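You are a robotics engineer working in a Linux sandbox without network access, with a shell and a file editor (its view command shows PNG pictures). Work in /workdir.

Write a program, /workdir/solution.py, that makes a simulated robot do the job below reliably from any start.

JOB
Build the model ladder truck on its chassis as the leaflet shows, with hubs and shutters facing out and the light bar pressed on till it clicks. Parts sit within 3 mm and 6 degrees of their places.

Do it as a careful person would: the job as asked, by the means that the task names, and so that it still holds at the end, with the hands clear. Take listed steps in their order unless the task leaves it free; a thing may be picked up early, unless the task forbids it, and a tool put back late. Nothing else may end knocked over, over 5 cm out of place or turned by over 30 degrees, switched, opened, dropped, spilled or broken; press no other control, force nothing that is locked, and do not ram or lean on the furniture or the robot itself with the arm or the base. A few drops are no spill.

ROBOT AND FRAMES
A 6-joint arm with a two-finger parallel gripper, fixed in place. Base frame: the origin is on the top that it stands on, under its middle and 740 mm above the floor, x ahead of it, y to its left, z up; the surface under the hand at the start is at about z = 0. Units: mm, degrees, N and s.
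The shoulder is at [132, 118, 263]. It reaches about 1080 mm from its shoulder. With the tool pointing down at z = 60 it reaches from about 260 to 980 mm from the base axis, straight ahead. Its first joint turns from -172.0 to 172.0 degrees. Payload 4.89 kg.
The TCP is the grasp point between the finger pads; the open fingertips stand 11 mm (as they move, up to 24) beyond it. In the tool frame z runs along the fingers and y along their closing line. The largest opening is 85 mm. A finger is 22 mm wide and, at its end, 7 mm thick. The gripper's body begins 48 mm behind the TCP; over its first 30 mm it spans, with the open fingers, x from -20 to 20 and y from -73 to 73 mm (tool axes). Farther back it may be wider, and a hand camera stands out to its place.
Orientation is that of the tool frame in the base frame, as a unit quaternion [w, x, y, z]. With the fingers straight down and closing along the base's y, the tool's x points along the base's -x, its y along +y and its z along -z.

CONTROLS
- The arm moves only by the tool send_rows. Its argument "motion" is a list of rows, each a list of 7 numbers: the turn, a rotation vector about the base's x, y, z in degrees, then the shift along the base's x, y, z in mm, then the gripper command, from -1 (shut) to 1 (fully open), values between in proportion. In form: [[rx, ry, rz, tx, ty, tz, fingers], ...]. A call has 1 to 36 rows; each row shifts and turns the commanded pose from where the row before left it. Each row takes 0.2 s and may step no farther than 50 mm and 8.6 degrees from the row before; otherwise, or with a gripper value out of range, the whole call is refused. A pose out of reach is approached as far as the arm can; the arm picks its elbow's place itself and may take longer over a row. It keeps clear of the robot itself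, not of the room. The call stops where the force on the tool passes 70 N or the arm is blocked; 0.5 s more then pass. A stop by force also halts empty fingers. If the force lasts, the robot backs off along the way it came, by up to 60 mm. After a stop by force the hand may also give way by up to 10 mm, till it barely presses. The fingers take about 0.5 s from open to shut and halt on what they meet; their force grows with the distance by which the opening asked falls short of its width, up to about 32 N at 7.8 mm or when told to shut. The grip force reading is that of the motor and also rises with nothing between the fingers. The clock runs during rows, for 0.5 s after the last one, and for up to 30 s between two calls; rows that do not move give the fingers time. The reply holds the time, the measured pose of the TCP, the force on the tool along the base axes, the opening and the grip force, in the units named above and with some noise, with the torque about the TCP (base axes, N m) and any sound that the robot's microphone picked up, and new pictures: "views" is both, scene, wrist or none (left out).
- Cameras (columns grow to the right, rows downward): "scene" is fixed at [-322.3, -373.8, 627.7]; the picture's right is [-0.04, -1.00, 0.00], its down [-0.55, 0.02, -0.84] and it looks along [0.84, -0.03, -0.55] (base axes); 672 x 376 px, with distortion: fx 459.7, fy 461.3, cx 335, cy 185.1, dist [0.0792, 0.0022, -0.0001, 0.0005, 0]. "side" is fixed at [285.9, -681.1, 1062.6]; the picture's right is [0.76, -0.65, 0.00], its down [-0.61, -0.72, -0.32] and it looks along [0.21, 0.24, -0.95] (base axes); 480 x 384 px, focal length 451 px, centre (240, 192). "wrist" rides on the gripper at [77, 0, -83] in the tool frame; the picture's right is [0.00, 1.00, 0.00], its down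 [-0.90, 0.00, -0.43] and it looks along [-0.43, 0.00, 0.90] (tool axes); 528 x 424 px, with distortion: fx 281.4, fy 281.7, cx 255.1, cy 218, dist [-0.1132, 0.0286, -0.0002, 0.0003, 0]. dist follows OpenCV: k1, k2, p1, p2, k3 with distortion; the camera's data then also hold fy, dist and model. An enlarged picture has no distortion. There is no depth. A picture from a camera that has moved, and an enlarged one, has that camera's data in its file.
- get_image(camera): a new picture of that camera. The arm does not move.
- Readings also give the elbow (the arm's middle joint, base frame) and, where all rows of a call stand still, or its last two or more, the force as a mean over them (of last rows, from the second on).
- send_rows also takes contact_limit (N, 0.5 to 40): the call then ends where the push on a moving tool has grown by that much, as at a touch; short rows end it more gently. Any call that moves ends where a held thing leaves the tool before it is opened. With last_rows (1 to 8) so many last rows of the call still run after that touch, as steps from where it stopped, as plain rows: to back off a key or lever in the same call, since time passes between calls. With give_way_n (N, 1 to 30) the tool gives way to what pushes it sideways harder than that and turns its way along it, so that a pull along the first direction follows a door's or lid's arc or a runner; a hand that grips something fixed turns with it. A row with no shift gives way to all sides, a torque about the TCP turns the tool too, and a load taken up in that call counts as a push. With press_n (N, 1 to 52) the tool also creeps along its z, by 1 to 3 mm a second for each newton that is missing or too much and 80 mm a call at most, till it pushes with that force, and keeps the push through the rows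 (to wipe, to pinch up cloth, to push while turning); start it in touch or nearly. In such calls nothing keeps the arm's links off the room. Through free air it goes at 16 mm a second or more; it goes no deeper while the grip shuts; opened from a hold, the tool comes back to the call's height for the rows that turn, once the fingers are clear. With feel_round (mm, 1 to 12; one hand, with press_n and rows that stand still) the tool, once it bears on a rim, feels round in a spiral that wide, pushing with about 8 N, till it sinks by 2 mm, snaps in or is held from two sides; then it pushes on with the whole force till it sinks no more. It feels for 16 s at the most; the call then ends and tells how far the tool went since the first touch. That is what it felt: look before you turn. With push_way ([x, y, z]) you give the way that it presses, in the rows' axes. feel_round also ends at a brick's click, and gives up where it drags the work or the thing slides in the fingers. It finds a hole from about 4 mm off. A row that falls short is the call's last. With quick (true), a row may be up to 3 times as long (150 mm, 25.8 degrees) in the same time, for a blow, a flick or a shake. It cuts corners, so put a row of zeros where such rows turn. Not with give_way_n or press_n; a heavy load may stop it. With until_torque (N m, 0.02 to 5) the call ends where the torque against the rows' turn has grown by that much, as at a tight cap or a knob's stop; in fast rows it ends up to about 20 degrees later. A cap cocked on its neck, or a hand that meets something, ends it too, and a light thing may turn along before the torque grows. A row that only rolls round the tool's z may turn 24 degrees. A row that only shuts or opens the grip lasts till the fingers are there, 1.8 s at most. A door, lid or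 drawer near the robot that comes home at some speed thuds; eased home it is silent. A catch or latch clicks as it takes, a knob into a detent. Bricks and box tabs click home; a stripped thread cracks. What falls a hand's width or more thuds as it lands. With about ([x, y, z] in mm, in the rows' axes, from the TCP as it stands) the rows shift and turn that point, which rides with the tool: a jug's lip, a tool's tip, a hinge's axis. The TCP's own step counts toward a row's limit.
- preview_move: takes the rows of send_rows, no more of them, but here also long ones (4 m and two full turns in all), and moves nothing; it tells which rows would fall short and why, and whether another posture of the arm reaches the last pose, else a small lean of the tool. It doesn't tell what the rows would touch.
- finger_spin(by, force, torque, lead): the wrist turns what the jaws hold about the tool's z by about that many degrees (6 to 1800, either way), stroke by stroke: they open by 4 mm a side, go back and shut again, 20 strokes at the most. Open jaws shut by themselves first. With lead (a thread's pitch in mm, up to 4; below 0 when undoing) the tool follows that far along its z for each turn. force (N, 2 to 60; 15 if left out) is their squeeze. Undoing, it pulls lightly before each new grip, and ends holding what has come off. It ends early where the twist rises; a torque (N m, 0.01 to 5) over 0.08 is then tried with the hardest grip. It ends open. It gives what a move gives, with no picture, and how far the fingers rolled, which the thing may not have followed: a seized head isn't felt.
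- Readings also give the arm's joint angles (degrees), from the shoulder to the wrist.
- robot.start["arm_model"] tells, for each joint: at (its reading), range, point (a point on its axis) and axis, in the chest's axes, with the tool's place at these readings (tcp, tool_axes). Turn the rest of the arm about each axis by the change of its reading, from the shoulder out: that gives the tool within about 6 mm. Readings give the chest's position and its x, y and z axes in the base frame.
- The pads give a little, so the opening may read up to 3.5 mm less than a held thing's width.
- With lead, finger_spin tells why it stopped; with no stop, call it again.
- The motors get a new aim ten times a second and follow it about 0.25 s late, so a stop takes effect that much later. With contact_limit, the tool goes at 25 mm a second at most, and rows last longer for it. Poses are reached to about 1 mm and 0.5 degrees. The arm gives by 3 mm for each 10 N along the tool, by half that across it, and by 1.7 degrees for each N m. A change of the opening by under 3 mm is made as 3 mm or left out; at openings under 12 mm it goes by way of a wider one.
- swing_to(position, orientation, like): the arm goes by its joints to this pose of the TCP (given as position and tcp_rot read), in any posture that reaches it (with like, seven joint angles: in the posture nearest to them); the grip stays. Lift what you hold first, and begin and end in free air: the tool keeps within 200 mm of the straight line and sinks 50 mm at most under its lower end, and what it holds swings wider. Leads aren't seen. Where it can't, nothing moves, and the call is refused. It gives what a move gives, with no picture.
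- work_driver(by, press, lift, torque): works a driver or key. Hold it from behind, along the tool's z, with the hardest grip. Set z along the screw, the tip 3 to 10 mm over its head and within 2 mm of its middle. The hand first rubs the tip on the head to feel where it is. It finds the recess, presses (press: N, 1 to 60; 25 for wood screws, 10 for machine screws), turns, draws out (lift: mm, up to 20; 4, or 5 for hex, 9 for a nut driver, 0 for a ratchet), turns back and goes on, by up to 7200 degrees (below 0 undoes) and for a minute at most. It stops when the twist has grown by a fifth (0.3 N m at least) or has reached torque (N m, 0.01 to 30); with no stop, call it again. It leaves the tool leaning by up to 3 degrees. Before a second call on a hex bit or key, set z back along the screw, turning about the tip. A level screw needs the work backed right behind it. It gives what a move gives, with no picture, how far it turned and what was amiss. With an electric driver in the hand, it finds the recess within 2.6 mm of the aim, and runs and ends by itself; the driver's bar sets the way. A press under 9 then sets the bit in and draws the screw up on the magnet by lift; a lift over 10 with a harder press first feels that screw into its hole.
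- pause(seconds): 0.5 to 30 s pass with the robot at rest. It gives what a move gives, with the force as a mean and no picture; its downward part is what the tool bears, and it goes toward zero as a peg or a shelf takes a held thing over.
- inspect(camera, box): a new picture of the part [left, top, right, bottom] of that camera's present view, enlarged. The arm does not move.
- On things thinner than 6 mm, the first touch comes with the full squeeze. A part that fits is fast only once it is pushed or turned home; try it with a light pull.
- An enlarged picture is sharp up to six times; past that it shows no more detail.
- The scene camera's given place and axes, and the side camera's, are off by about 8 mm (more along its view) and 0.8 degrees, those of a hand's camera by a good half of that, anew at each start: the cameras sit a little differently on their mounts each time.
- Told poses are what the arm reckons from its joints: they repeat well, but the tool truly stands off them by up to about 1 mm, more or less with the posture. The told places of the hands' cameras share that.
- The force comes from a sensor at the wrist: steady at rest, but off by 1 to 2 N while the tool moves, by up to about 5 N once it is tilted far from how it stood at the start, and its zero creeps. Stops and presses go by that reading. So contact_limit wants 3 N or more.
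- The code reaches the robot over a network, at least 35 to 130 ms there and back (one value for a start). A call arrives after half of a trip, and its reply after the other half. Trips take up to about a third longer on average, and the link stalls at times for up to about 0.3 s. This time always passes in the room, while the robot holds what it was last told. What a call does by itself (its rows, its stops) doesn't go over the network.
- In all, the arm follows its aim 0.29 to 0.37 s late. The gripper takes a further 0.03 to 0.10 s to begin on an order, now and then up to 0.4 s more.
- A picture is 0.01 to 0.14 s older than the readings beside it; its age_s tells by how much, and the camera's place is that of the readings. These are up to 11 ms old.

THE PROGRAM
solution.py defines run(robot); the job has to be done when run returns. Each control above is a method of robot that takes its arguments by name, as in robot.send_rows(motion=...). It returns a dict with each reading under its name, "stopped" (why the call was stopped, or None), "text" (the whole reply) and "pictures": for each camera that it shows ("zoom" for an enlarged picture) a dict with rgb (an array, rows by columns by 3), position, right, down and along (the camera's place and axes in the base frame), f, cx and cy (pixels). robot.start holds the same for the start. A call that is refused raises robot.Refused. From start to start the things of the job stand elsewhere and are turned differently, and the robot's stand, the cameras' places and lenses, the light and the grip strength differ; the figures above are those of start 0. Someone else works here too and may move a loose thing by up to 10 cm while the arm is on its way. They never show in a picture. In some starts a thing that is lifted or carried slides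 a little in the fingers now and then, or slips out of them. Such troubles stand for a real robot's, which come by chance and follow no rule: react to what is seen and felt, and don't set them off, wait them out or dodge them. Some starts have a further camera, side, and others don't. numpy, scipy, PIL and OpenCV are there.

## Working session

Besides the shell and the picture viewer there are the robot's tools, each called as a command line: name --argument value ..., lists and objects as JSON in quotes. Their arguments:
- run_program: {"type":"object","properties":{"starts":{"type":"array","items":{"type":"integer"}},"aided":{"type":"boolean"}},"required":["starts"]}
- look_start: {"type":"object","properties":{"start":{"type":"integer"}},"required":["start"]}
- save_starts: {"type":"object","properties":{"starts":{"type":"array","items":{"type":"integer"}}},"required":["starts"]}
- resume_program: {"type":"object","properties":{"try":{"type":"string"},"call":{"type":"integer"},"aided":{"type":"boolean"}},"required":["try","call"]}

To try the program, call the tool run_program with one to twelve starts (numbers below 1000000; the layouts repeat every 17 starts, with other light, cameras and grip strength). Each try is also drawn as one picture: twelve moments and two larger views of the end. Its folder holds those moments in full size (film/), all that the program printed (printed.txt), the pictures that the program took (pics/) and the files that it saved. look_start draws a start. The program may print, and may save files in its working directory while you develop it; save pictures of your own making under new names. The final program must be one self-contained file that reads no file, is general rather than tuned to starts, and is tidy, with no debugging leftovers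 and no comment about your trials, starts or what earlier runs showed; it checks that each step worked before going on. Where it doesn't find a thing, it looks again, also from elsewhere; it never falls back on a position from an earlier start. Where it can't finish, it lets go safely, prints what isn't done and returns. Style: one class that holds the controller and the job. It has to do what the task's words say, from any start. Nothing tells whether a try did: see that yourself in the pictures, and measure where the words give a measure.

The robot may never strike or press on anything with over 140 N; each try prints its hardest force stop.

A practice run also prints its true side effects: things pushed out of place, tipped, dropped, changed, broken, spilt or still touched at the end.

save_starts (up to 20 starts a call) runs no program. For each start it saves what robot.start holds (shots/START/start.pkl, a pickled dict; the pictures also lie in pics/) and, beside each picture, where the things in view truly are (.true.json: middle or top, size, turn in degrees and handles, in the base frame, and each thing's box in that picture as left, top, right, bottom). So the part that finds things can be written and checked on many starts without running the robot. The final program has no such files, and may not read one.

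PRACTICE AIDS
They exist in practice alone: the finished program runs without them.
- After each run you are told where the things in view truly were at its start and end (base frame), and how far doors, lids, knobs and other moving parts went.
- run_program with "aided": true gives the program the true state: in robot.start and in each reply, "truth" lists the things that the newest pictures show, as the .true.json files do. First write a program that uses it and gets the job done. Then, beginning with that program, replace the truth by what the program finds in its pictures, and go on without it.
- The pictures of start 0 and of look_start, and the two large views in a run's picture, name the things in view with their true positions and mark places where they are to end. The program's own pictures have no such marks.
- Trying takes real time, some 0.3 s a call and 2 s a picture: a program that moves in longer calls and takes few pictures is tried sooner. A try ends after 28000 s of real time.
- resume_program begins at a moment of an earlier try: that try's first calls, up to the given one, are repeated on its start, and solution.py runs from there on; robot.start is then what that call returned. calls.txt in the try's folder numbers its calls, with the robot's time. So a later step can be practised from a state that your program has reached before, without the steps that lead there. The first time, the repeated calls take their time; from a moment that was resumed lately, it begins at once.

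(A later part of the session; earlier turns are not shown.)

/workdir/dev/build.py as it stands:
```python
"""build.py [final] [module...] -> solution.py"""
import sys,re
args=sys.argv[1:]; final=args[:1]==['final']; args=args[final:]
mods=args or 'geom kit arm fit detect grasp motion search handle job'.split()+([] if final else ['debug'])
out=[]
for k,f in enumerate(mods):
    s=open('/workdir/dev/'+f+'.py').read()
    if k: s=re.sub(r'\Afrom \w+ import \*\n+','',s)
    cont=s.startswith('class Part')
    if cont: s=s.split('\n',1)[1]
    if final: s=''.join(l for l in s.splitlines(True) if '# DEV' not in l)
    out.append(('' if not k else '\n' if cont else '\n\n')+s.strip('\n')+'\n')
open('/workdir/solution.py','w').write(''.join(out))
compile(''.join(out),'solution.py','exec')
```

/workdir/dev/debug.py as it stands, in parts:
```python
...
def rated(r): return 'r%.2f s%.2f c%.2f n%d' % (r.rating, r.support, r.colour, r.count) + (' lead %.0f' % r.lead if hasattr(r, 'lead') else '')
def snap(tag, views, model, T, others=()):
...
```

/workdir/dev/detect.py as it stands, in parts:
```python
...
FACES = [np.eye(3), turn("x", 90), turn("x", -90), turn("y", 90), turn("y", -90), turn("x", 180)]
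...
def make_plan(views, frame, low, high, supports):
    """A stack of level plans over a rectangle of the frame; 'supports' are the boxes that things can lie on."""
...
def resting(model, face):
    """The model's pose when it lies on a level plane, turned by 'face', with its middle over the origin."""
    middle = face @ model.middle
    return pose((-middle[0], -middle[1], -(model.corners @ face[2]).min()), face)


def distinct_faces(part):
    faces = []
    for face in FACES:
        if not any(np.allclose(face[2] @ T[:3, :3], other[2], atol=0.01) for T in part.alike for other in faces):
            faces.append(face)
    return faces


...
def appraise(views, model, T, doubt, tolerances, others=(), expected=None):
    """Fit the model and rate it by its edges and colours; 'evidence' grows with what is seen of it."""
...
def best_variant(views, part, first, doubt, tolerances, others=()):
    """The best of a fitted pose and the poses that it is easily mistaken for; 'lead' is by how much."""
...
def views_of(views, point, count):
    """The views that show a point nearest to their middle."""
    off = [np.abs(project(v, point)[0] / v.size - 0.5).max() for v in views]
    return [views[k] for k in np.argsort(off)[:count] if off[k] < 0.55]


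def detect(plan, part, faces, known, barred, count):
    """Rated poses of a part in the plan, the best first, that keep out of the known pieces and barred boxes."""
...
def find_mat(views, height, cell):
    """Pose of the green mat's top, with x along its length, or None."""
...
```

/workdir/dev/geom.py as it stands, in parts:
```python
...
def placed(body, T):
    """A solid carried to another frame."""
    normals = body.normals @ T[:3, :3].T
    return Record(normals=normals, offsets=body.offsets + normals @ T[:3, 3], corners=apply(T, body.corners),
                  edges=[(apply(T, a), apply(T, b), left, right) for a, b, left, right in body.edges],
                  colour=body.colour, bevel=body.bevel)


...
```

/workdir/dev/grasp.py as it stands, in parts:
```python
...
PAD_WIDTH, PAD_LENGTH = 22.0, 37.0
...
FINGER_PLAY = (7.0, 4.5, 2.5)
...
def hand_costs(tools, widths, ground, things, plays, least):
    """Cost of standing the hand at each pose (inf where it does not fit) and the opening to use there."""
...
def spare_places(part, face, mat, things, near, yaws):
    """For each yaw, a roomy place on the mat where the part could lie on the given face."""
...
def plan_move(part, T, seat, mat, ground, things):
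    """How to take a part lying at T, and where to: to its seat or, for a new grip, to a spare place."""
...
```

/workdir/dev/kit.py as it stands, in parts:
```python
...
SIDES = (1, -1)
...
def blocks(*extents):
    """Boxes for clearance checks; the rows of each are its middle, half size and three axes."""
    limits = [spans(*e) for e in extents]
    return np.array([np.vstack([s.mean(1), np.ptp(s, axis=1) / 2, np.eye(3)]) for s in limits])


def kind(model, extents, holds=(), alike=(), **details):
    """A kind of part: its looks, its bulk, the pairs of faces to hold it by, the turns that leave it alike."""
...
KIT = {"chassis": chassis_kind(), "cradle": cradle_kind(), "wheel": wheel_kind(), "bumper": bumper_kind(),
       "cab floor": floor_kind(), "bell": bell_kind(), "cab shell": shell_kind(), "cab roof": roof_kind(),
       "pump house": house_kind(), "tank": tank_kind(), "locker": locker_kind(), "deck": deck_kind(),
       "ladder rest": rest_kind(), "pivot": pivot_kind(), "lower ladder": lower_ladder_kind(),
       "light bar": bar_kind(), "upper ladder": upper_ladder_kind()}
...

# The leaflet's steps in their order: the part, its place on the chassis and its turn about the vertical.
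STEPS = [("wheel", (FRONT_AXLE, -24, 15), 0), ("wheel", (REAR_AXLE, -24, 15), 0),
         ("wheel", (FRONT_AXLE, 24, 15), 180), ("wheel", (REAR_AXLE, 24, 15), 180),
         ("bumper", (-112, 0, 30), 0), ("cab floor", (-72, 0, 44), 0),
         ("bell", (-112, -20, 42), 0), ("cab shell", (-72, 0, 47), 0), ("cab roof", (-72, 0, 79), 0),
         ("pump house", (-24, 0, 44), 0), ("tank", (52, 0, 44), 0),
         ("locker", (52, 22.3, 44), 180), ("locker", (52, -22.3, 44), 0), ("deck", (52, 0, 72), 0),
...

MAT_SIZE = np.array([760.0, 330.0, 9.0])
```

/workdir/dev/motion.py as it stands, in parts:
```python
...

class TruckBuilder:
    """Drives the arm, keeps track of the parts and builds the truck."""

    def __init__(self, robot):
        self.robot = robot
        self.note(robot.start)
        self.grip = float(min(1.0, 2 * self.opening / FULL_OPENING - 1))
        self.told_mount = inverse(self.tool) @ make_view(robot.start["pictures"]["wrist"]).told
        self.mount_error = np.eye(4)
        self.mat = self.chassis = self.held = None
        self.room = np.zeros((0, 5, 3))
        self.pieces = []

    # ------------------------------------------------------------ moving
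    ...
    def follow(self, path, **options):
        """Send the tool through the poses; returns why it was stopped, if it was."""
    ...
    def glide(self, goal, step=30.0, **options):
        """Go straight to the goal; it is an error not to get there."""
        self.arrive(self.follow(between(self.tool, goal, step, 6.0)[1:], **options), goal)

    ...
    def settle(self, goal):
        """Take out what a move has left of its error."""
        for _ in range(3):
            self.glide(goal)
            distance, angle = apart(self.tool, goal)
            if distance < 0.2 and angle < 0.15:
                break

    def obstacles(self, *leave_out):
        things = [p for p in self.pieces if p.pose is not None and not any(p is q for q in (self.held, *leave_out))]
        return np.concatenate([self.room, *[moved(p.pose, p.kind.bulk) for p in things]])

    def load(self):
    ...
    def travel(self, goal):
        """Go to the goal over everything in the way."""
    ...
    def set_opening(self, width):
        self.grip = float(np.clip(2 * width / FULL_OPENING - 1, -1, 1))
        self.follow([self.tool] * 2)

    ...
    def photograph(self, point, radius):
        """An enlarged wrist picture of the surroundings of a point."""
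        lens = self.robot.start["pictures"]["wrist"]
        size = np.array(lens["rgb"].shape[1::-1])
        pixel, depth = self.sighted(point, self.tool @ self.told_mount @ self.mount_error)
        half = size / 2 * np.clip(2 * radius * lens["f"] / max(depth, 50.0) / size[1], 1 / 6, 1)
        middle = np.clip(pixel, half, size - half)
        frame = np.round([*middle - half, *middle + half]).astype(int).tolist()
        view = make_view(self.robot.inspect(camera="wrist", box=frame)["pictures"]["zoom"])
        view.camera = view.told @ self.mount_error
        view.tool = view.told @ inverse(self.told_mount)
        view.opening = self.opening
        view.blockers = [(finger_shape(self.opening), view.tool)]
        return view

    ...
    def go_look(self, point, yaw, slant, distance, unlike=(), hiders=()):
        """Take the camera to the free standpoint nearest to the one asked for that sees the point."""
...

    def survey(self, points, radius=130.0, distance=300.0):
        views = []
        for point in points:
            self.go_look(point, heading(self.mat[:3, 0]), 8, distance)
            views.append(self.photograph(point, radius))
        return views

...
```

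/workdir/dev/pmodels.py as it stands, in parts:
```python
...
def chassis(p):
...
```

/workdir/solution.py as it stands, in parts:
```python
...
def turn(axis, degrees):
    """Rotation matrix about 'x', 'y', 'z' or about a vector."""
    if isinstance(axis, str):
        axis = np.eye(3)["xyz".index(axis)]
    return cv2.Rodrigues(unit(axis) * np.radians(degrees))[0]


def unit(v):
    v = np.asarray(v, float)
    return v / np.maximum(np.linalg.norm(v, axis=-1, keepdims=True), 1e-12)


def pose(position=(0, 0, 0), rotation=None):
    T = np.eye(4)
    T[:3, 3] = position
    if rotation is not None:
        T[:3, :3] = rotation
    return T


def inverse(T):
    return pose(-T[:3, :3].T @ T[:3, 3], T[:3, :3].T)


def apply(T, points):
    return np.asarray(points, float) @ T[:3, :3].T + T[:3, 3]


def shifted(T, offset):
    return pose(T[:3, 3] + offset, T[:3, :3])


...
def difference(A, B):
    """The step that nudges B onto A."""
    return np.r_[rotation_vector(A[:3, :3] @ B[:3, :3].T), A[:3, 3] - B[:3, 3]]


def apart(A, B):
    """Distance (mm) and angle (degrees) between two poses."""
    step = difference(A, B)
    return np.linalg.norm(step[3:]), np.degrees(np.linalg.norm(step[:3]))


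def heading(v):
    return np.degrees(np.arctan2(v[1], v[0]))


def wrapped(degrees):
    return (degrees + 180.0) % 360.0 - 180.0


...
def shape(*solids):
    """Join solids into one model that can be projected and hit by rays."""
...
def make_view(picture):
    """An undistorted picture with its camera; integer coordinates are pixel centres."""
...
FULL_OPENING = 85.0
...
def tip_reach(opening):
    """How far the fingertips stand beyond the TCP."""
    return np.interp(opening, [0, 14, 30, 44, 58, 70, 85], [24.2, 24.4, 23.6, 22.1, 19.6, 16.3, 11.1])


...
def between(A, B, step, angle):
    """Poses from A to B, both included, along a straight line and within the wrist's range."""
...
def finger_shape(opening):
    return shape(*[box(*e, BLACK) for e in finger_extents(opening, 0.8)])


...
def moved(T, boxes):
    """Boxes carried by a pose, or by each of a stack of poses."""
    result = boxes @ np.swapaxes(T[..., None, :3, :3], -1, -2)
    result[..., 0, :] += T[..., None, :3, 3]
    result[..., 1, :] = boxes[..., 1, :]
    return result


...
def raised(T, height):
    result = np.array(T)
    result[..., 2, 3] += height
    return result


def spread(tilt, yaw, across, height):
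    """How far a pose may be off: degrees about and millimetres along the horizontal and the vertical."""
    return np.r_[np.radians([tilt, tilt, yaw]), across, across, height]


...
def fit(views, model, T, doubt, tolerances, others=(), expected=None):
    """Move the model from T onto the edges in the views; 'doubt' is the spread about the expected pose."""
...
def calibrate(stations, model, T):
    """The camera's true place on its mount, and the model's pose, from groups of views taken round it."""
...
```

View /workdir/pics/leafA.png

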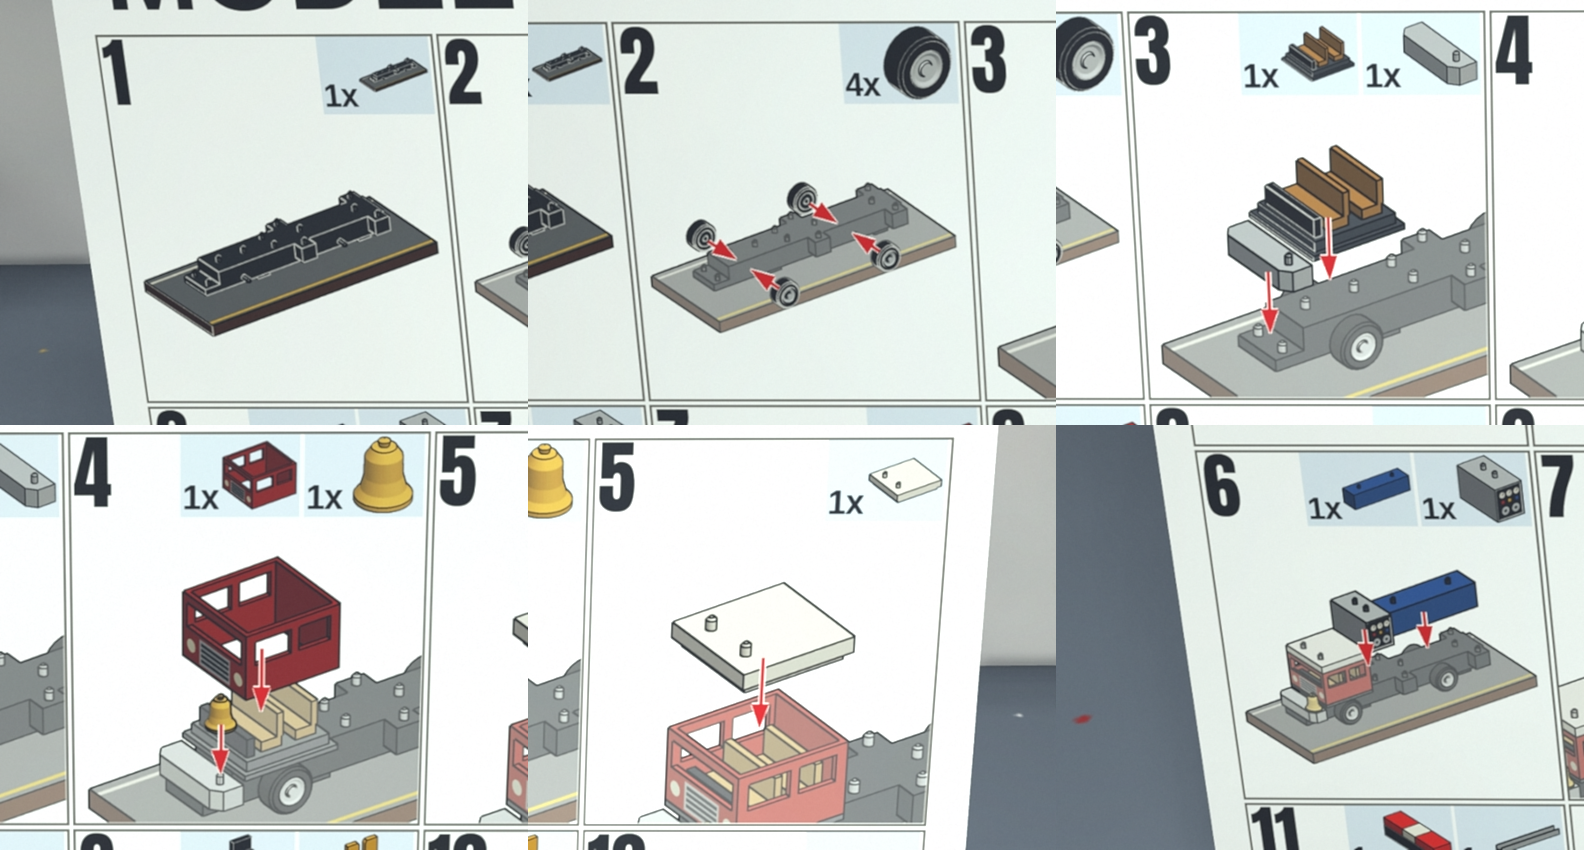

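```bash
cd /workdir && python - <<'E'
s=open('/workdir/dev/kit.py').read()
old=s[s.index("# The leaflet's steps"):s.index("MAT_SIZE =")]
new=open('/workdir/dev/kit_steps_new.txt').read().replace('''("cab floor", (-72, 0, 44), 0, None), ("bumper", (-112, 0, 30), 0, None),''','''("bumper", (-112, 0, 30), 0, None), ("cab floor", (-72, 0, 44), 0, None),''')
new+='''# Parts are searched for in this order, so that the plain ones cannot be mistaken for the small ones.
SEARCH_ORDER = ["deck", "cab roof", "pump house", "tank", "locker", "cab shell", "cab floor", "lower ladder",
                "upper ladder", "pivot", "wheel", "bumper", "light bar", "bell", "ladder rest"]

'''
open('/workdir/dev/kit.py','w').write(s.replace(old,new))
s=open('/workdir/dev/motion.py').read()
s=s.replace('''        self.mat = self.chassis = self.held = None
        self.room = np.zeros((0, 5, 3))
        self.pieces = []
''','''        self.mat = self.held = None
        self.room = np.zeros((0, 5, 3))
        self.chassis = new_piece("chassis")
        self.chassis.step = Record(place=np.eye(4))
        self.pieces = [self.chassis] + [new_piece(step.name) for step in STEPS]
''')
s=s.replace('''class TruckBuilder:''','''def new_piece(name, T=None):
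    """One thing of the kit; 'pose' is None while it is not known and 'step' is set once it is on the truck."""
    return Record(name=name, kind=KIT[name], pose=T, step=None, in_hand=None, width=None)


def middle_of(piece):
    return apply(piece.pose, piece.kind.model.middle)


class TruckBuilder:''')
s=s.replace('''    def obstacles(self, *leave_out):
        things = [p for p in self.pieces if p.pose is not None and not any(p is q for q in (self.held, *leave_out))]
        return np.concatenate([self.room, *[moved(p.pose, p.kind.bulk) for p in things]])
''','''    def known(self, *leave_out):
        return [p for p in self.pieces if p.pose is not None and not any(p is q for q in (self.held, *leave_out))]

    def bodies(self, *leave_out):
        return [(p.kind.model, p.pose) for p in self.known(*leave_out)]

    def obstacles(self, *leave_out):
        """Boxes: first the mat and the table, then everything that stands on them."""
        return np.concatenate([self.room, *[moved(p.pose, p.kind.bulk) for p in self.known(*leave_out)]])
''')
s=s.replace('''        self.robot = robot
''','''        self.robot = robot
        self.robot = Spy(robot)  # DEV
''')
s=s.replace('''        view.opening = self.opening
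        view.blockers = [(finger_shape(self.opening), view.tool)]
''','''        view.blockers = [(finger_shape(self.held.width if self.held else self.opening), view.tool)]
''')
s=s[:s.index("    def survey(self")].rstrip()+'\n'
open('/workdir/dev/motion.py','w').write(s)
s=open('/workdir/dev/detect.py').read()
s=s.replace('''def distinct_faces(part):''','''def laid_flat(model, T, height):
    """T set squarely down on the level plane that it nearly lies on, or None."""
    face = max(FACES, key=lambda f: f[2] @ T[2, :3])
    level = resting(model, face)
    level = pose((*apply(T, model.middle)[:2], height), turn("z", heading(T[:3, :3] @ face[0]))) @ level
    rise = apply(T, model.middle)[2] - apply(level, model.middle)[2]
    return level if abs(rise) < 1.5 and apart(T, level)[1] < np.degrees(1.2 / model.radius) + 1 else None


def distinct_faces(part):''')
open('/workdir/dev/detect.py','w').write(s)
E
rm dev/kit_steps_new.txt
cat > dev/search.py <<'E'
class Part2:
    # ------------------------------------------------------------ finding things

    def survey(self, points, slant=8.0):
        views = []
        for point in points:
            self.go_look(point, heading(self.mat[:3, 0]), slant, 300.0)
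            views.append(self.photograph(point, 130.0))
        return views

    def survey_mat(self, slant=8.0, beyond=0.0):
        xs, ys = np.linspace(-375 - beyond, 375 + beyond, 7), np.array([-115 - beyond, 0, 115 + beyond])
        return self.survey([apply(self.mat, (x, y, 0)) for k, x in enumerate(xs) for y in ys * (-1) ** k], slant)

    def furnish(self, sides):
        """The mat, the table and the leaflet that leans beside the mat, as obstacles."""
        length, width, thickness = MAT_SIZE / [2, 2, 1]
        ground = blocks((length, width, (-60, 0)), (2000, 2000, (-200, -thickness)))
        leaflets = [moved(pose((0, (width + 28) * k, -thickness), turn("z", 90 - 90 * k) @ turn("x", -26)),
                          blocks((218, (0, 60), (0, 325)))) for k in sides]
        self.room = moved(self.mat, np.concatenate([ground, *leaflets]))

    def glimpse_mat(self):
        """A rough pose of the mat from the first pictures, or from new ones with the hand turned elsewhere."""
        pictures = list(self.robot.start["pictures"].values())
        for _ in range(4):
            mat = find_mat([make_view(p) for p in pictures], MAT_SIZE[2], 8)
            if mat is not None:
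                return mat
            self.glide(pose(self.tool[:3, 3] + [0, 0, 40], turn("z", 90) @ self.tool[:3, :3]))
            pictures = [self.robot.get_image(camera=c)["pictures"][c] for c in ("scene", "wrist")]
        raise RuntimeError("the mat is not to be seen")

    def get_bearings(self):
        """Find the mat, the chassis and the parts; the chassis also shows how the camera sits on the hand."""
        self.mat = self.glimpse_mat()
        for slant in (8.0, 20.0, 0.0):
            self.furnish(SIDES)
            views = self.survey_mat(slant)
            plan = make_plan(views, self.mat, (-300, -200), (300, 200), self.room[:1])
            found = detect(plan, self.chassis.kind, FACES[:1], [], self.room[:0], 3)
            if found and found[0].rating > 0.5 and self.calibrate_on(found[0].pose):
                break
        else:
            raise RuntimeError("the chassis is not to be found")
        for view in views:
            view.camera = view.told @ self.mount_error
        mat = find_mat(views, self.chassis.pose[2, 3], 3)
        self.mat = mat @ pose(rotation=turn("z", 180 * (apply(inverse(mat), middle_of(self.chassis))[1] < 0)))
        self.furnish([1])
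        self.take_stock(views)

    def calibrate_on(self, T):
        self.chassis.pose, model, stations = T, self.chassis.kind.model, []
        for yaw, slant in [(0, 10), (-80, 10), (-150, 25), (0, 45), (80, 45), (150, 10)]:
            self.go_look(apply(T, (0, 0, 30)), heading(T[:3, 0]) + yaw, slant, 260.0)
            stations.append([self.photograph(apply(T, (x, 0, 30)), 85.0) for x in (-75, 75)])
        mount_error, T = calibrate(stations, model, T)
        support = fit(sum(stations, []), model, T, spread(1, 1, 1, 1), [0.35]).support
        log("calibrated", off(mount_error, np.eye(4)), T[:3, 3], heading(T[:3, 0]), support)  # DEV
        if support > 0.6:
            self.mount_error, self.chassis.pose = mount_error, T
        return support > 0.6

    def loose(self):
        return [p for p in self.pieces if p.name in SEARCH_ORDER and not p.step and p is not self.held]

    def take_stock(self, views):
        """Check the loose pieces against new views, and search these for the ones that are not where they were."""
        for piece in self.loose():
            near = [] if piece.pose is None else views_of(views, middle_of(piece), 4)
            if near:
                seen = appraise(near, piece.kind.model, piece.pose, spread(1, 2, 1.5, 1), (1.5, 0.8), self.bodies(piece))
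                if seen.count > 30 and seen.rating < 0.45:
                    log("gone:", piece.name, rated(seen))  # DEV
                    piece.pose = None
        missing = sorted((p for p in self.loose() if p.pose is None), key=lambda p: SEARCH_ORDER.index(p.name))
        if not missing:
            return
        supports = np.concatenate([self.room[:1], moved(self.chassis.pose, self.chassis.kind.bulk[:1])])
        plan = make_plan(views, self.mat, (-480, -260), (480, 280), supports)
        leaflet = moved(self.mat, blocks((215, (200, 400), (-20, 100))))
        for upright, least in ((True, 0.56), (False, 0.35)):
            for piece in (p for p in missing if p.pose is None):
                cradled = upright and piece.name == "wheel"
                part = KIT["cradled wheel"] if cradled else piece.kind
                known = [p for p in self.known() if p.name != "cradle" or piece.name != "wheel"]
                found = detect(plan, part, FACES[:1] if upright else distinct_faces(part), known, leaflet, 4 if upright else 8)
                log("search", piece.name, upright, np.array([r.rating for r in found]), *[apply(inverse(self.mat), r.pose[:3, 3]) for r in found[:1]])  # DEV
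                if found and found[0].rating > least - 0.06 * cradled:
                    piece.pose = found[0].pose
                    if cradled:
                        self.pieces.append(new_piece("cradle", piece.pose))

    def examine(self, piece):
        """Measure a loose piece in close views from several sides; returns whether it is there."""
        part, others, views = piece.kind, self.bodies(piece), []
        point, across = middle_of(piece), heading(piece.pose[:3, 1])
        across += 180 * (abs(wrapped(across - heading(-self.tool[:3, 0]))) > 90)
        tolerances = (3, 2, 1.2, 0.8, 0.5, 0.35)
        for yaw, slant in ((25, 12), (-30, 48), (150, 48), (70, 48)):
            self.go_look(point, across + yaw, slant, max(185.0, 2.6 * part.model.radius), views, others)
            views.append(self.photograph(point, part.model.radius + 18))
            if len(views) > 1:
                seen = appraise(views, part.model, piece.pose, spread(4, 4, 4, 3), tolerances, others)
                seen = best_variant(views, part, seen, spread(2, 3, 2, 2), tolerances[1:], others)
                log("examine", piece.name, rated(seen), off(seen.pose, piece.pose))  # DEV
                if seen.lead > 40 or seen.rating < 0.25:
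                    break
        level = laid_flat(part.model, seen.pose, self.mat[2, 3])
        if level is not None:
            log("  flat", off(seen.pose, level))  # DEV
            seen = appraise(views, part.model, level, spread(0.1, 2, 2, 0.4), tolerances[-3:], others)
        snap("examine " + piece.name, views, part.model, seen.pose, others)  # DEV
        if seen.rating < 0.42:
            return False
        piece.pose = seen.pose
        return True

    def locate(self, piece):
        """Measure a loose piece, searching for it, ever more widely, if it is not where it was."""
        for slant, beyond in ((None, 0), (8.0, 0.0), (22.0, 70.0), (0.0, 40.0)):
            if slant is not None:
                piece.pose = None
                self.take_stock(self.survey_mat(slant, beyond))
            if piece.pose is not None and self.examine(piece):
                return
        piece.pose = None
        raise RuntimeError(f"the {piece.name} is not to be found")

    def mounted(self):
        return [p for p in self.pieces if p.step]

    def sight_truck(self, views, others, doubt):
        """Fit the truck, as far as it is built, to the views and move what is known of it along."""
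        frame = inverse(self.chassis.pose)
        model = shape(*[placed(s, frame @ p.pose) for p in self.mounted() for s in p.kind.model.solids])
        seen = fit(views, model, self.chassis.pose, doubt, (1.5, 1.0, 0.6, 0.4, 0.3), others)
        log("  truck s%.2f n%d" % (seen.support, seen.count), off(seen.pose, self.chassis.pose))  # DEV
        snap("truck", views, model, seen.pose, others)  # DEV
        if seen.support < 0.4:
            raise RuntimeError("the truck is not where it was")
        for piece in self.mounted():
            piece.pose = seen.pose @ frame @ piece.pose
E
cat > dev/handle.py <<'E'
class Part3:
    # ------------------------------------------------------------ handling

    def feel(self, goal, limit, step=1.0):
        """Go straight to the goal until something pushes back; returns how far short of it the tool stands."""
        way = unit(goal[:3, 3] - self.tool[:3, 3])
        self.follow(between(self.tool, goal, step, 1.0)[1:], contact_limit=limit)
        return (goal[:3, 3] - self.tool[:3, 3]) @ way

    def pick(self, piece, move):
        """Take a measured piece, after a last look that it still lies there."""
        model, others = piece.kind.model, self.bodies(piece)
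        tips = move.tool[2, 3] + move.tool[2, 2] * tip_reach(move.width) - PAD_WIDTH / 2 * abs(move.tool[2, 0])
        height = apply(piece.pose, model.corners)[:, 2].max() - tips + 12
        self.grip = 2 * move.opening / FULL_OPENING - 1
        self.travel(raised(move.tool, height))
        view = self.photograph(middle_of(piece), model.radius + 15)
        seen = appraise([view], model, piece.pose, spread(0.2, 1, 1, 0.25), (1.2, 0.8, 0.5, 0.35), others)
        log("pick", piece.name, rated(seen), off(seen.pose, piece.pose), "opening", self.opening)  # DEV
        snap("pick " + piece.name, [view], model, seen.pose, others)  # DEV
        if seen.count > 25 and seen.rating < 0.35:
            raise RuntimeError(f"the {piece.name} is not where it was")
        goal = seen.pose @ inverse(piece.pose) @ move.tool
        piece.pose = seen.pose
        self.settle(raised(goal, height))
        short = self.feel(goal, 6.0, 4.0)
        if short > 1.5:
            raise RuntimeError(f"the fingers met something {short:.0f} mm above the {piece.name}")
        self.set_opening(0.0)
        log("  shut", self.opening, "of", move.width, "at", off(self.tool, goal), self.force)  # DEV
        if not -4.5 < self.opening - move.width < 2:
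            self.set_opening(move.opening)
            raise RuntimeError(f"the fingers did not get the {piece.name}")
        self.held, piece.in_hand, piece.width = piece, inverse(move.grip), move.width
        self.glide(raised(self.tool, 10.0), 4.0)
        self.glide(raised(self.tool, height), 15.0)
        self.sight_hold()

    def sight_hold(self, radius=None):
        """Measure how the held piece sits between the fingers; returns the view."""
        piece = self.held
        model = piece.kind.model
        if not -4.5 < self.opening - piece.width < 2:
            raise RuntimeError(f"the {piece.name} has left the fingers")
        view = self.photograph(apply(self.tool @ piece.in_hand, model.middle), radius or model.radius + 15)
        own = Record(**{**vars(view), "camera": inverse(view.tool) @ view.camera})
        own.blockers = [(fingers, np.eye(4)) for fingers, _ in view.blockers]
        doubt = np.r_[np.radians([0.5, 5, 0.5]), 3, 0.4, 2]
        seen = appraise([own], model, piece.in_hand, doubt, (2, 1.2, 0.8, 0.5, 0.3, 0.25))
        d = difference(seen.pose, piece.in_hand)  # DEV
        log("  hold", rated(seen), d[3:], np.degrees(d[:3]), "+-", seen.doubt[3:], np.degrees(seen.doubt[:3]))  # DEV
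        snap("hold " + piece.name, [own], model, seen.pose)  # DEV
        if seen.rating < 0.3:
            raise RuntimeError(f"the {piece.name} sits oddly in the fingers")
        piece.in_hand = seen.pose
        view.blockers.append((model, view.tool @ seen.pose))
        return view

    def let_go(self, opening):
        piece = self.held
        piece.pose, self.held = self.tool @ piece.in_hand, None
        self.set_opening(opening)

    def put_down(self, wish=None):
        """Lay the held piece on the mat: at the place wished for or, failing that, at another free one."""
        piece, obstacles = self.held, self.obstacles()
        places = [P for face in distinct_faces(piece.kind)
                  for P in spare_places(piece.kind, face, self.mat, obstacles[2:], self.tool[:3, 3], range(0, 360, 30))]
        places = np.array(places if wish is None else [wish] + places)
        tools = places @ inverse(piece.in_hand)
        cost, opening = hand_costs(raised(tools, 1.0), np.full(len(tools), piece.width), obstacles[:2], obstacles[2:], FINGER_PLAY, 1.2)
        cost += 8 * (places[:, 2, 2] < 0.9)
        cost[0] -= 20 * (wish is not None)
        k = cost.argmin()
        if not np.isfinite(cost[k]):
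            raise RuntimeError(f"there is no place to lay the {piece.name} down")
        self.travel(raised(tools[k], 20.0))
        self.feel(raised(tools[k], 5.0), 5.0, 4.0)
        short = self.feel(raised(tools[k], -3.0), 3.5)
        log("put down", piece.name, k, short, self.force)  # DEV
        self.let_go(opening[k])
        self.glide(raised(self.tool, 45.0), 12.0)

    def seat_of(self, step):
        """Where a step's part belongs, going by the part that bears it."""
        host = next((p for p in self.mounted() if p.name == step.host), self.chassis)
        return host.pose @ inverse(host.step.place) @ step.place

    def tool_for(self, step):
        """The tool pose that seats the held piece, of the turns that leave it alike the one that suits the hand best."""
        piece, obstacles = self.held, self.obstacles()
        holds = [piece.in_hand @ A for A in piece.kind.alike]
        tools = np.array([self.seat_of(step) @ inverse(T) for T in holds])
        cost, _ = hand_costs(raised(tools, piece.kind.let_go + 1.0), np.full(len(tools), piece.width), obstacles[:2], obstacles[2:], [3.5], -0.2)
        if not np.isfinite(cost.min()):
            raise RuntimeError(f"the {piece.name} cannot be seated as it is held")
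        piece.in_hand = holds[cost.argmin()]
        return tools[cost.argmin()]

    def aim(self, step, views):
        """Look at the held piece and the truck from here; returns the tool pose that seats the piece."""
        views.append(self.sight_hold(max(60.0, self.held.kind.model.radius + 15)))
        self.sight_truck(views, [], spread(0.08, 0.4, 1.0, 0.4))
        for host in (p for p in self.mounted() if p.name == step.host):
            seen = fit(views, host.kind.model, host.pose, spread(0.1, 0.4, 0.4, 0.15), (0.6, 0.4, 0.3), self.bodies(host))
            log("  host s%.2f n%d" % (seen.support, seen.count), off(seen.pose, host.pose))  # DEV
            host.pose = seen.pose
        return self.seat_of(step) @ inverse(self.held.in_hand)

    def insert(self, step):
        """Carry the held piece to its seat, push it on and let go."""
        piece, views = self.held, []
        way = self.seat_of(step)[:3, :3] @ piece.kind.way
        back = -way * (piece.kind.entry + 3)
        goal = self.tool_for(step)
        self.travel(raised(shifted(goal, back), 42.0))
        goal = self.aim(step, views)
        self.settle(raised(shifted(goal, back), 42.0))
        short = self.feel(shifted(goal, back), 5.0, 4.0)
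        if short > 1.5:
            raise RuntimeError(f"the {piece.name} met something {short:.0f} mm before its seat")
        goal = self.aim(step, views)
        self.settle(shifted(goal, back))
        log("  at gate", off(self.tool, shifted(goal, back)), self.force)  # DEV
        short = self.feel(shifted(goal, 3 * way), 5.0) - 3
        log("  touch, short", short, self.force, off(self.tool, goal))  # DEV
        if not piece.kind.let_go:
            short = self.feel(shifted(goal, 8 * way), 10.0) - 8
            log("  pushed, short", short, self.force, off(self.tool, goal))  # DEV
        self.let_go(piece.width + 7)
        log("  open", self.opening, self.force, off(self.tool, goal))  # DEV
        self.glide(raised(self.tool, 12.0), 4.0)
        self.glide(raised(self.tool, 40.0), 15.0)

    def check(self, piece, step):
        """Measure how far a piece is from its seat."""
        model, seat = piece.kind.model, self.seat_of(step)
        point = apply(seat, model.middle)
        views = [self.photograph(point, max(60.0, model.radius + 15))]
        self.go_look(point, heading(self.chassis.pose[:3, 1] * (1 if step.place[1, 3] <= 0 else -1)), 50, max(185.0, 2.6 * model.radius), views)
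        views.append(self.photograph(point, max(60.0, model.radius + 15)))
        self.sight_truck(views, [(model, seat)], spread(0.08, 0.4, 1.0, 0.4))
        seat = self.seat_of(step)
        seen = appraise(views, model, seat, spread(2, 2, 2, 2), (2.5, 1.5, 0.8, 0.5, 0.3), self.bodies(piece))
        log("check", piece.name, rated(seen), off(seen.pose, seat))  # DEV
        snap("check " + piece.name, views, model, seen.pose, self.bodies(piece))  # DEV
        piece.pose = seen.pose
        return True
E
cat > dev/job.py <<'E'
class Part4:
    # ------------------------------------------------------------ the job

    def mount(self, step):
        piece = next(p for p in self.loose() if p.name == step.name)
        for _ in range(4):
            self.locate(piece)
            obstacles = self.obstacles(piece)
            move = plan_move(piece.kind, piece.pose, self.seat_of(step), self.mat, obstacles[:2], obstacles[2:])
            if move is None:
                raise RuntimeError(f"there is no way to take the {piece.name}")
            log("plan w%.0f+%.0f" % (move.width, move.opening - move.width), "tip", move.grip[:3, 3] + move.grip[:3, 2] * tip_reach(move.width), "dir", move.grip[:3, 2], "lean %.0f" % np.degrees(np.arccos(-move.tool[2, 2].clip(-1, 1))), "cost", move.cost, "spare" * (move.spare is not None))  # DEV
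            self.pick(piece, move)
            if move.spare is not None:
                self.put_down(move.spare)
                continue
            self.insert(step)
            if self.check(piece, step):
                piece.step = step
                return

    def build(self):
        self.get_bearings()
        for step in STEPS:
            self.mount(step)


def run(robot):
    TruckBuilder(robot).build()
E
python dev/build.py && wc solution.py
```

```text
 1619 10417 84576 solution.py
```

run_program --starts '[1]' --aided true

```text
start 1: the program crashed; ended at 181 s after 113 calls; force stops 0; side effects: truck wheel0 is still touched; picture: runs/011_start1/film.png
truly, at the start (base frame, mm): model truck chassis middle [590.0, -358.0, 34.0], turned -45.0 degrees; model wheel middle [450.0, -364.0, 23.0], turned -45.0 degrees; model wheel middle [494.0, -408.0, 23.0], turned -45.0 degrees; model wheel middle [538.0, -452.0, 23.0], turned -45.0 degrees; model wheel middle [582.0, -496.0, 23.0], turned -45.0 degrees; silver bumper middle [447.0, -215.0, 18.0], turned -23.0 degrees; cab floor middle [409.0, -93.0, 24.0], turned -95.0 degrees; red cab shell middle [271.0, -155.0, 28.0], turned -153.0 degrees; white cab roof middle [336.0, -231.0, 18.0], turned 115.0 degrees; silver pump house middle [409.0, -287.0, 30.0], turned -45.0 degrees; blue water tank middle [848.0, -508.0, 26.0], turned -9.0 degrees; red side locker middle [784.0, -586.0, 23.0], turned -33.0 degrees; red side locker middle [712.0, -508.0, 23.0], turned 41.0 degrees; silver top deck middle [667.0, -627.0, 17.0], turned -45.0 degrees; yellow ladder pivot middle [559.0, -623.0, 24.0], turned -4.0 degrees; black ladder rest middle [347.0, -321.0, 22.0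], turned -42.0 degrees
truly, at the end (base frame, mm): model truck chassis middle [593.0, -354.0, 34.0], turned -47.0 degrees; model wheel middle [597.0, -420.0, 80.0], turned -47.0 degrees; model wheel middle [494.0, -408.0, 23.0], turned -45.0 degrees; model wheel middle [527.0, -317.0, 37.0], turned 134.0 degrees; model wheel middle [582.0, -495.0, 23.0], turned -45.0 degrees; silver bumper middle [447.0, -215.0, 18.0], turned -23.0 degrees; cab floor middle [409.0, -93.0, 24.0], turned -95.0 degrees; red cab shell middle [271.0, -155.0, 28.0], turned -153.0 degrees; white cab roof middle [336.0, -231.0, 18.0], turned 115.0 degrees; silver pump house middle [409.0, -287.0, 30.0], turned -45.0 degrees; blue water tank middle [848.0, -508.0, 26.0], turned -9.0 degrees; red side locker middle [784.0, -586.0, 23.0], turned -33.0 degrees; red side locker middle [712.0, -508.0, 23.0], turned 41.0 degrees; silver top deck middle [667.0, -627.0, 17.0], turned -45.0 degrees; yellow ladder pivot middle [559.0, -623.0, 24.0], turned -4.0 degrees; black ladder rest middle [347.0, -321.0, 22.0], turned -42.0 degrees
Traceback (most recent call last):
  File "solution.py", line 1589, in run
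    TruckBuilder(robot).build()
    ~~~~~~~~~~~~~~~~~~~~~~~~~^^
  File "solution.py", line 1585, in build
    self.mount(step)
    ~~~~~~~~~~^^^^^^
  File "solution.py", line 1577, in mount
    self.insert(step)
    ~~~~~~~~~~~^^^^^^
  File "solution.py", line 1529, in insert
    goal = self.aim(step, views)
  File "solution.py", line 1515, in aim
    self.sight_truck(views, [], spread(0.08, 0.4, 1.0, 0.4))
    ~~~~~~~~~~~~~~~~^^^^^^^^^^^^^^^^^^^^^^^^^^^^^^^^^^^^^^^^
  File "solution.py", line 1410, in sight_truck
    raise RuntimeError("the truck is not where it was")
RuntimeError: the truck is not where it was
```

```bash
cd /workdir/runs/011_start1 && grep -v search log.txt; ls fits
```

```text
60 calibrated [-0.34  0.72  6.37 -0.1  -0.15  0.43] [ 589.42 -357.23    8.94] -45.0 0.78
64 examine wheel r0.62 s0.69 c0.90 n385 lead 19 [   0.13    0.49   -1.47   -1.31    2.38 -179.31]
66 examine wheel r0.68 s0.74 c0.92 n442 lead 12 [ 0.48  0.21 -1.25  0.88 -0.09  0.81]
69 examine wheel r0.69 s0.74 c0.93 n566 lead 7 [ 0.34  0.26 -1.27  0.95  0.58  0.68]
69   flat [-0.99  0.02  0.11  0.06  4.05 -0.  ]
69 plan w28+14 tip [ 0. -6. 17.] dir [0. 0. 1.] lean 0 cost 3.64 
71 pick wheel r0.69 s0.75 c0.91 n216 [ 0.03  0.25  0.04 -0.01 -0.   -0.24] opening 42.5
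76   shut 28.1 of 28.0 at [-1.23  0.56 -0.22 -0.26  0.01 -0.33] [ 1.1 -0.7  1. ]
79   hold r0.59 s0.70 c0.84 n206 [1.28 0.58 0.28] [-0.22 -0.49  0.15] +- [0.77 0.18 0.87] [0.48 0.91 0.46]
81   hold r0.49 s0.63 c0.79 n112 [-0.01  0.12  0.03] [0.04 0.05 0.04] +- [0.8  0.21 1.12] [0.48 1.27 0.48]
81   truck s0.69 n555 [-0.08  0.15  0.22  0.01  0.    0.01]
86   hold r0.49 s0.62 c0.79 n115 [ 0.14  0.01 -0.12] [0.   0.15 0.03] +- [0.82 0.21 1.2 ] [0.48 1.27 0.48]
86   truck s0.69 n1028 [ 0.12 -0.01  0.18  0.01 -0.01 -0.02]
89   at gate [ 0.24 -0.05  0.15  0.08 -0.13 -0.06] [-1.1 -0.8  0.4]
90    stopped: stopped in row 17: the force on the tool changed by as much as was asked; the commanded pose now lies on the row's line, as far along as the tool got
90   touch, short -0.26 [-1.  -0.2  0.1] [-0.27  0.45  0.55  0.08 -0.13 -0.06]
91   pushed, short -6.93 [-3.5 -1.9 -1.3] [-6.99  0.77  0.22 -0.2   0.25  0.19]
92   open 34.7 [-0.7 -0.4  0.6] [-6.92  0.84  0.22 -0.2   0.25  0.19]
97   truck s0.40 n2800 [-0.64 -0.22  0.05  0.09 -0.   -1.87]
97 check wheel r0.64 s0.67 c0.95 n219 [-0.1   5.55 -0.43  0.28 -0.09  0.76]
101 examine wheel r0.65 s0.70 c0.92 n385 lead 48 [-0.21 -0.29 -1.38 -1.16 -0.58  0.68]
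101 plan w28+14 tip [ 0. -6. 17.] dir [0. 0. 1.] lean 4 cost 3.55 
103 pick wheel r0.67 s0.72 c0.93 n216 [-0.07  0.27  0.05 -0.02 -0.   -0.16] opening 41.7
108   shut 28.1 of 28.0 at [-0.62 -0.68 -1.04  0.2  -0.05 -0.06] [-0.2 -2.4  3.1]
111   hold r0.56 s0.70 c0.79 n205 [1.08 0.54 0.68] [-0.21 -0.22  0.1 ] +- [0.77 0.18 0.87] [0.48 0.9  0.46]
113   hold r0.53 s0.66 c0.81 n114 [-0.09  0.12  0.16] [0.04 0.18 0.03] +- [0.79 0.21 1.11] [0.48 1.21 0.48]
113   truck s0.35 n650 [-0.24 -0.17 -0.26 -0.02  0.01 -0.09]
0069_examine_wheel.jpg
0071_pick_wheel.jpg
0079_hold_wheel.jpg
0081_hold_wheel.jpg
0081_truck.jpg
0086_hold_wheel.jpg
0086_truck.jpg
0097_check_wheel.jpg
0097_truck.jpg
0101_examine_wheel.jpg
0103_pick_wheel.jpg
0111_hold_wheel.jpg
0113_hold_wheel.jpg
0113_truck.jpg
```

```bash
cd /workdir && cat > solution.py <<'E'
import numpy as np
from scipy.spatial.transform import Rotation as R
def run(robot):
    np.set_printoptions(precision=2,suppress=True,linewidth=200)
    f=open('log.txt','w')
    p=np.array(robot.start['position'],float)
    def go(d,n=1,**k):
        nonlocal p
        p=p+np.array(d)*n
        r=robot.send_rows(motion=[[0,0,0,*map(float,d),1]]*n,**k)
        q=r['tcp_rot']; e=(R.from_quat([*q[1:],q[0]])*R.from_quat([0,1,0,0]).inv()).as_rotvec(degrees=True)
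        print(d,n,k,np.array(r['position'])-p,e,r['ft_force'],file=f); return r
    go((0,-20,-20),8)
    go((0,0,0),2); go((0,0,0),5)
    for _ in range(4): go((0,0,-1),3)
    for _ in range(3): go((0,0,-1),3,contact_limit=5)
    go((0,0,-4),8,contact_limit=5); go((0,0,0),3)
    for _ in range(3): go((0,0,1),1)
    for _ in range(3): go((0,0,-1),1)
    for _ in range(4): go((.3,0,0),1)
    for _ in range(4): go((-.3,0,0),1)
    for _ in range(4): go((0,.3,0),1)
    for _ in range(4): go((0,-.3,0),1)
    r=go((0,0,-1),8)
    print(r['text'],list(r),file=f)
E
```

```text
(no output)
```

run_program --starts '[1]' --aided true

```text
start 1: the program ran to its end; ended at 39 s after 35 calls; force stops 0; side effects: none; picture: runs/012_start1/film.png
truly, at the start (base frame, mm): model truck chassis middle [590.0, -358.0, 34.0], turned -45.0 degrees; model wheel middle [450.0, -364.0, 23.0], turned -45.0 degrees; model wheel middle [494.0, -408.0, 23.0], turned -45.0 degrees; model wheel middle [538.0, -452.0, 23.0], turned -45.0 degrees; model wheel middle [582.0, -496.0, 23.0], turned -45.0 degrees; silver bumper middle [447.0, -215.0, 18.0], turned -23.0 degrees; cab floor middle [409.0, -93.0, 24.0], turned -95.0 degrees; red cab shell middle [271.0, -155.0, 28.0], turned -153.0 degrees; white cab roof middle [336.0, -231.0, 18.0], turned 115.0 degrees; silver pump house middle [409.0, -287.0, 30.0], turned -45.0 degrees; blue water tank middle [848.0, -508.0, 26.0], turned -9.0 degrees; red side locker middle [784.0, -586.0, 23.0], turned -33.0 degrees; red side locker middle [712.0, -508.0, 23.0], turned 41.0 degrees; silver top deck middle [667.0, -627.0, 17.0], turned -45.0 degrees; yellow ladder pivot middle [559.0, -623.0, 24.0], turned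 -4.0 degrees; black ladder rest middle [347.0, -321.0, 22.0], turned -42.0 degrees
truly, at the end (base frame, mm): model truck chassis middle [590.0, -358.0, 34.0], turned -45.0 degrees; model wheel middle [450.0, -364.0, 23.0], turned -45.0 degrees; model wheel middle [494.0, -408.0, 23.0], turned -45.0 degrees; model wheel middle [538.0, -452.0, 23.0], turned -45.0 degrees; model wheel middle [582.0, -496.0, 23.0], turned -45.0 degrees; silver bumper middle [447.0, -215.0, 18.0], turned -23.0 degrees; cab floor middle [409.0, -93.0, 24.0], turned -95.0 degrees; red cab shell middle [271.0, -155.0, 28.0], turned -153.0 degrees; white cab roof middle [336.0, -231.0, 18.0], turned 115.0 degrees; silver pump house middle [409.0, -287.0, 30.0], turned -45.0 degrees; blue water tank middle [848.0, -508.0, 26.0], turned -9.0 degrees; red side locker middle [784.0, -586.0, 23.0], turned -33.0 degrees; red side locker middle [712.0, -508.0, 23.0], turned 41.0 degrees; silver top deck middle [667.0, -627.0, 17.0], turned -45.0 degrees; yellow ladder pivot middle [559.0, -623.0, 24.0], turned -4.0 degrees; black ladder rest middle [347.0, -321.0, 22.0], turned -42.0 degrees
```

```bash
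cd /workdir && cat runs/012_start1/log.txt | cut -c1-700; python - <<'E'
import cv2,numpy as np
d='/workdir/runs/011_start1/fits/'
a=cv2.imread(d+'0069_examine_wheel.jpg'); b=np.hstack([cv2.imread(d+f)[:424,:528] for f in ['0071_pick_wheel.jpg','0079_hold_wheel.jpg','0086_hold_wheel.jpg','0097_check_wheel.jpg']])
w=min(a.shape[1],b.shape[1]); cv2.imwrite('/workdir/pics/m.png',cv2.resize(np.vstack([a[:,:w],b[:,:w]]),None,fx=.75,fy=.75,interpolation=cv2.INTER_AREA))
E
```

```text
(0, -20, -20) 8 {} [ 0.1 -0.3 -0.2] [0.11 0.   0.  ] [-0.4, -0.3, 0.8]
(0, 0, 0) 2 {} [0.2 0.  0.2] [0. 0. 0.] [-0.4, -0.2, 0.8]
(0, 0, 0) 5 {} [0.2 0.  0.2] [0. 0. 0.] [-0.2, 0.1, 0.8]
(0, 0, -1) 3 {} [ 0.3 -0.1  0.1] [0. 0. 0.] [-0.7, -0.1, 0.7]
(0, 0, -1) 3 {} [ 0.3 -0.4  0.4] [0. 0. 0.] [-0.8, -0.8, 0.8]
(0, 0, -1) 3 {} [ 0.4 -0.5  0.1] [0. 0. 0.] [-0.7, -1.0, 0.7]
(0, 0, -1) 3 {} [ 0.4 -0.3 -0.2] [0. 0. 0.] [-0.7, -1.1, 0.1]
(0, 0, -1) 3 {'contact_limit': 5} [ 0.2 -0.2  0. ] [0. 0. 0.] [0.1, -0.6, 0.3]
(0, 0, -1) 3 {'contact_limit': 5} [ 0.4 -0.4 -0.4] [0. 0. 0.] [-0.3, -0.2, 0.7]
(0, 0, -1) 3 {'contact_limit': 5} [ 0.1 -0.2 -0.1] [0. 0. 0.] [-0.3, -0.5, 0.3]
(0, 0, -4) 8 {'contact_limit': 5} [ 0.5  0.4 -0.1] [0. 0. 0.] [0.1, 0.1, 0.3]
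(0, 0, 0) 3 {} [ 0.5  0.5 -0.2] [0. 0. 0.] [-0.1, -0.5, 0.6]
(0, 0, 1) 1 {} [ 0.4 -0.8  0.1] [0. 0. 0.] [-0.9, 0.0, 0.6]
(0, 0, 1) 1 {} [ 0.4  0.5 -0.2] [0. 0. 0.] [-0.6, -0.5, 0.5]
(0, 0, 1) 1 {} [ 0.4 -0.6  0. ] [0. 0. 0.] [-0.5, -0.6, 0.6]
(0, 0, -1) 1 {} [ 0.5  0.5 -0.3] [0. 0. 0.] [-0.8, -0.9, 0.5]
(0, 0, -1) 1 {} [0.3 0.2 0. ] [0. 0. 0.] [-0.4, -0.9, 0.5]
(0, 0, -1) 1 {} [ 0.4  0.4 -0.1] [0. 0. 0.] [0.0, -0.5, 0.5]
(0.3, 0, 0) 1 {} [ 0.1  0.4 -0.2] [0. 0. 0.] [0.0, -0.6, 0.5]
(0.3, 0, 0) 1 {} [-0.2  0.4 -0.2] [0. 0. 0.] [0.4, -0.6, 0.2]
(0.3, 0, 0) 1 {} [-0.5  0.4 -0.2] [0. 0. 0.] [0.2, -0.5, 0.4]
(0.3, 0, 0) 1 {} [ 0.5 -0.5 -0.2] [0. 0. 0.] [0.0, -0.8, 0.2]
(-0.3, 0, 0) 1 {} [ 0.7 -0.5 -0.2] [0. 0. 0.] [0.0, -0.7, 0.3]
(-0.3, 0, 0) 1 {} [-0.  -0.6 -0.3] [0. 0. 0.] [0.0, -0.5, 0.5]
(-0.3, 0, 0) 1 {} [ 0.4 -0.6 -0.3] [0. 0. 0.] [0.1, -0.5, 0.3]
(-0.3, 0, 0) 1 {} [ 0.7 -0.6 -0.3] [0. 0. 0.] [0.1, -0.5, 0.4]
(0, 0.3, 0) 1 {} [ 0.5  0.  -0.5] [0. 0. 0.] [-0.7, -0.8, 0.2]
(0, 0.3, 0) 1 {} [ 0.4 -0.3 -0.4] [0. 0. 0.] [-0.5, -0.6, 0.4]
(0, 0.3, 0) 1 {} [ 0.4 -0.6 -0.5] [0. 0. 0.] [-0.4, -0.6, 0.5]
(0, 0.3, 0) 1 {} [ 0.1 -0.1 -0.2] [0. 0. 0.] [-0.8, -0.9, 0.8]
(0, -0.3, 0) 1 {} [ 0.1  0.2 -0.2] [0. 0. 0.] [-0.7, -0.8, 0.9]
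(0, -0.3, 0) 1 {} [ 0.6 -0.3 -0.3] [0. 0. 0.] [-0.5, -0.9, 0.7]
(0, -0.3, 0) 1 {} [ 0.6  0.1 -0.3] [0. 0. 0.] [-0.4, -0.8, 0.7]
(0, -0.3, 0) 1 {} [ 0.6  0.4 -0.3] [0. 0. 0.] [-0.4, -0.8, 0.4]
(0, 0, -1) 8 {} [0.2 0.3 0.1] [0. 0. 0.] [-0.2, -0.8, 0.5]
t: 39.0
position: [399.5, -412.0, 96.5]
tcp_rot: [0.0, 0.0, 1.0, 0.0]
ft_force: [-0.2, -0.8, 0.5]
wrist_torque: [0.12, -0.03, 0.03]
opening: 85.0
grasp_force: 0.0
joint angles: [-65.0, 24.7, 0.0, 117.7, 142.4, 90.0, -65.1]
elbow: [141.1, -158.1, 648.8]
joints allow a turn about the tool's z of: [240.0, -110.0]
chest position: [0.0, -0.2, 263.1]
chest axes: [[1.0, 0.0, 0.0], [0.0, 1.0, 0.0], [0.0, 0.0, 1.0]] ['stopped', 'text', 't', 'position', 'tcp_rot', 'ft_force', 'wrist_torque', 'opening', 'grasp_force', 'joint angles', 'elbow', "joints allow a turn about the tool's z of", 'chest position', 'chest axes', 'truth', 'pictures']
```

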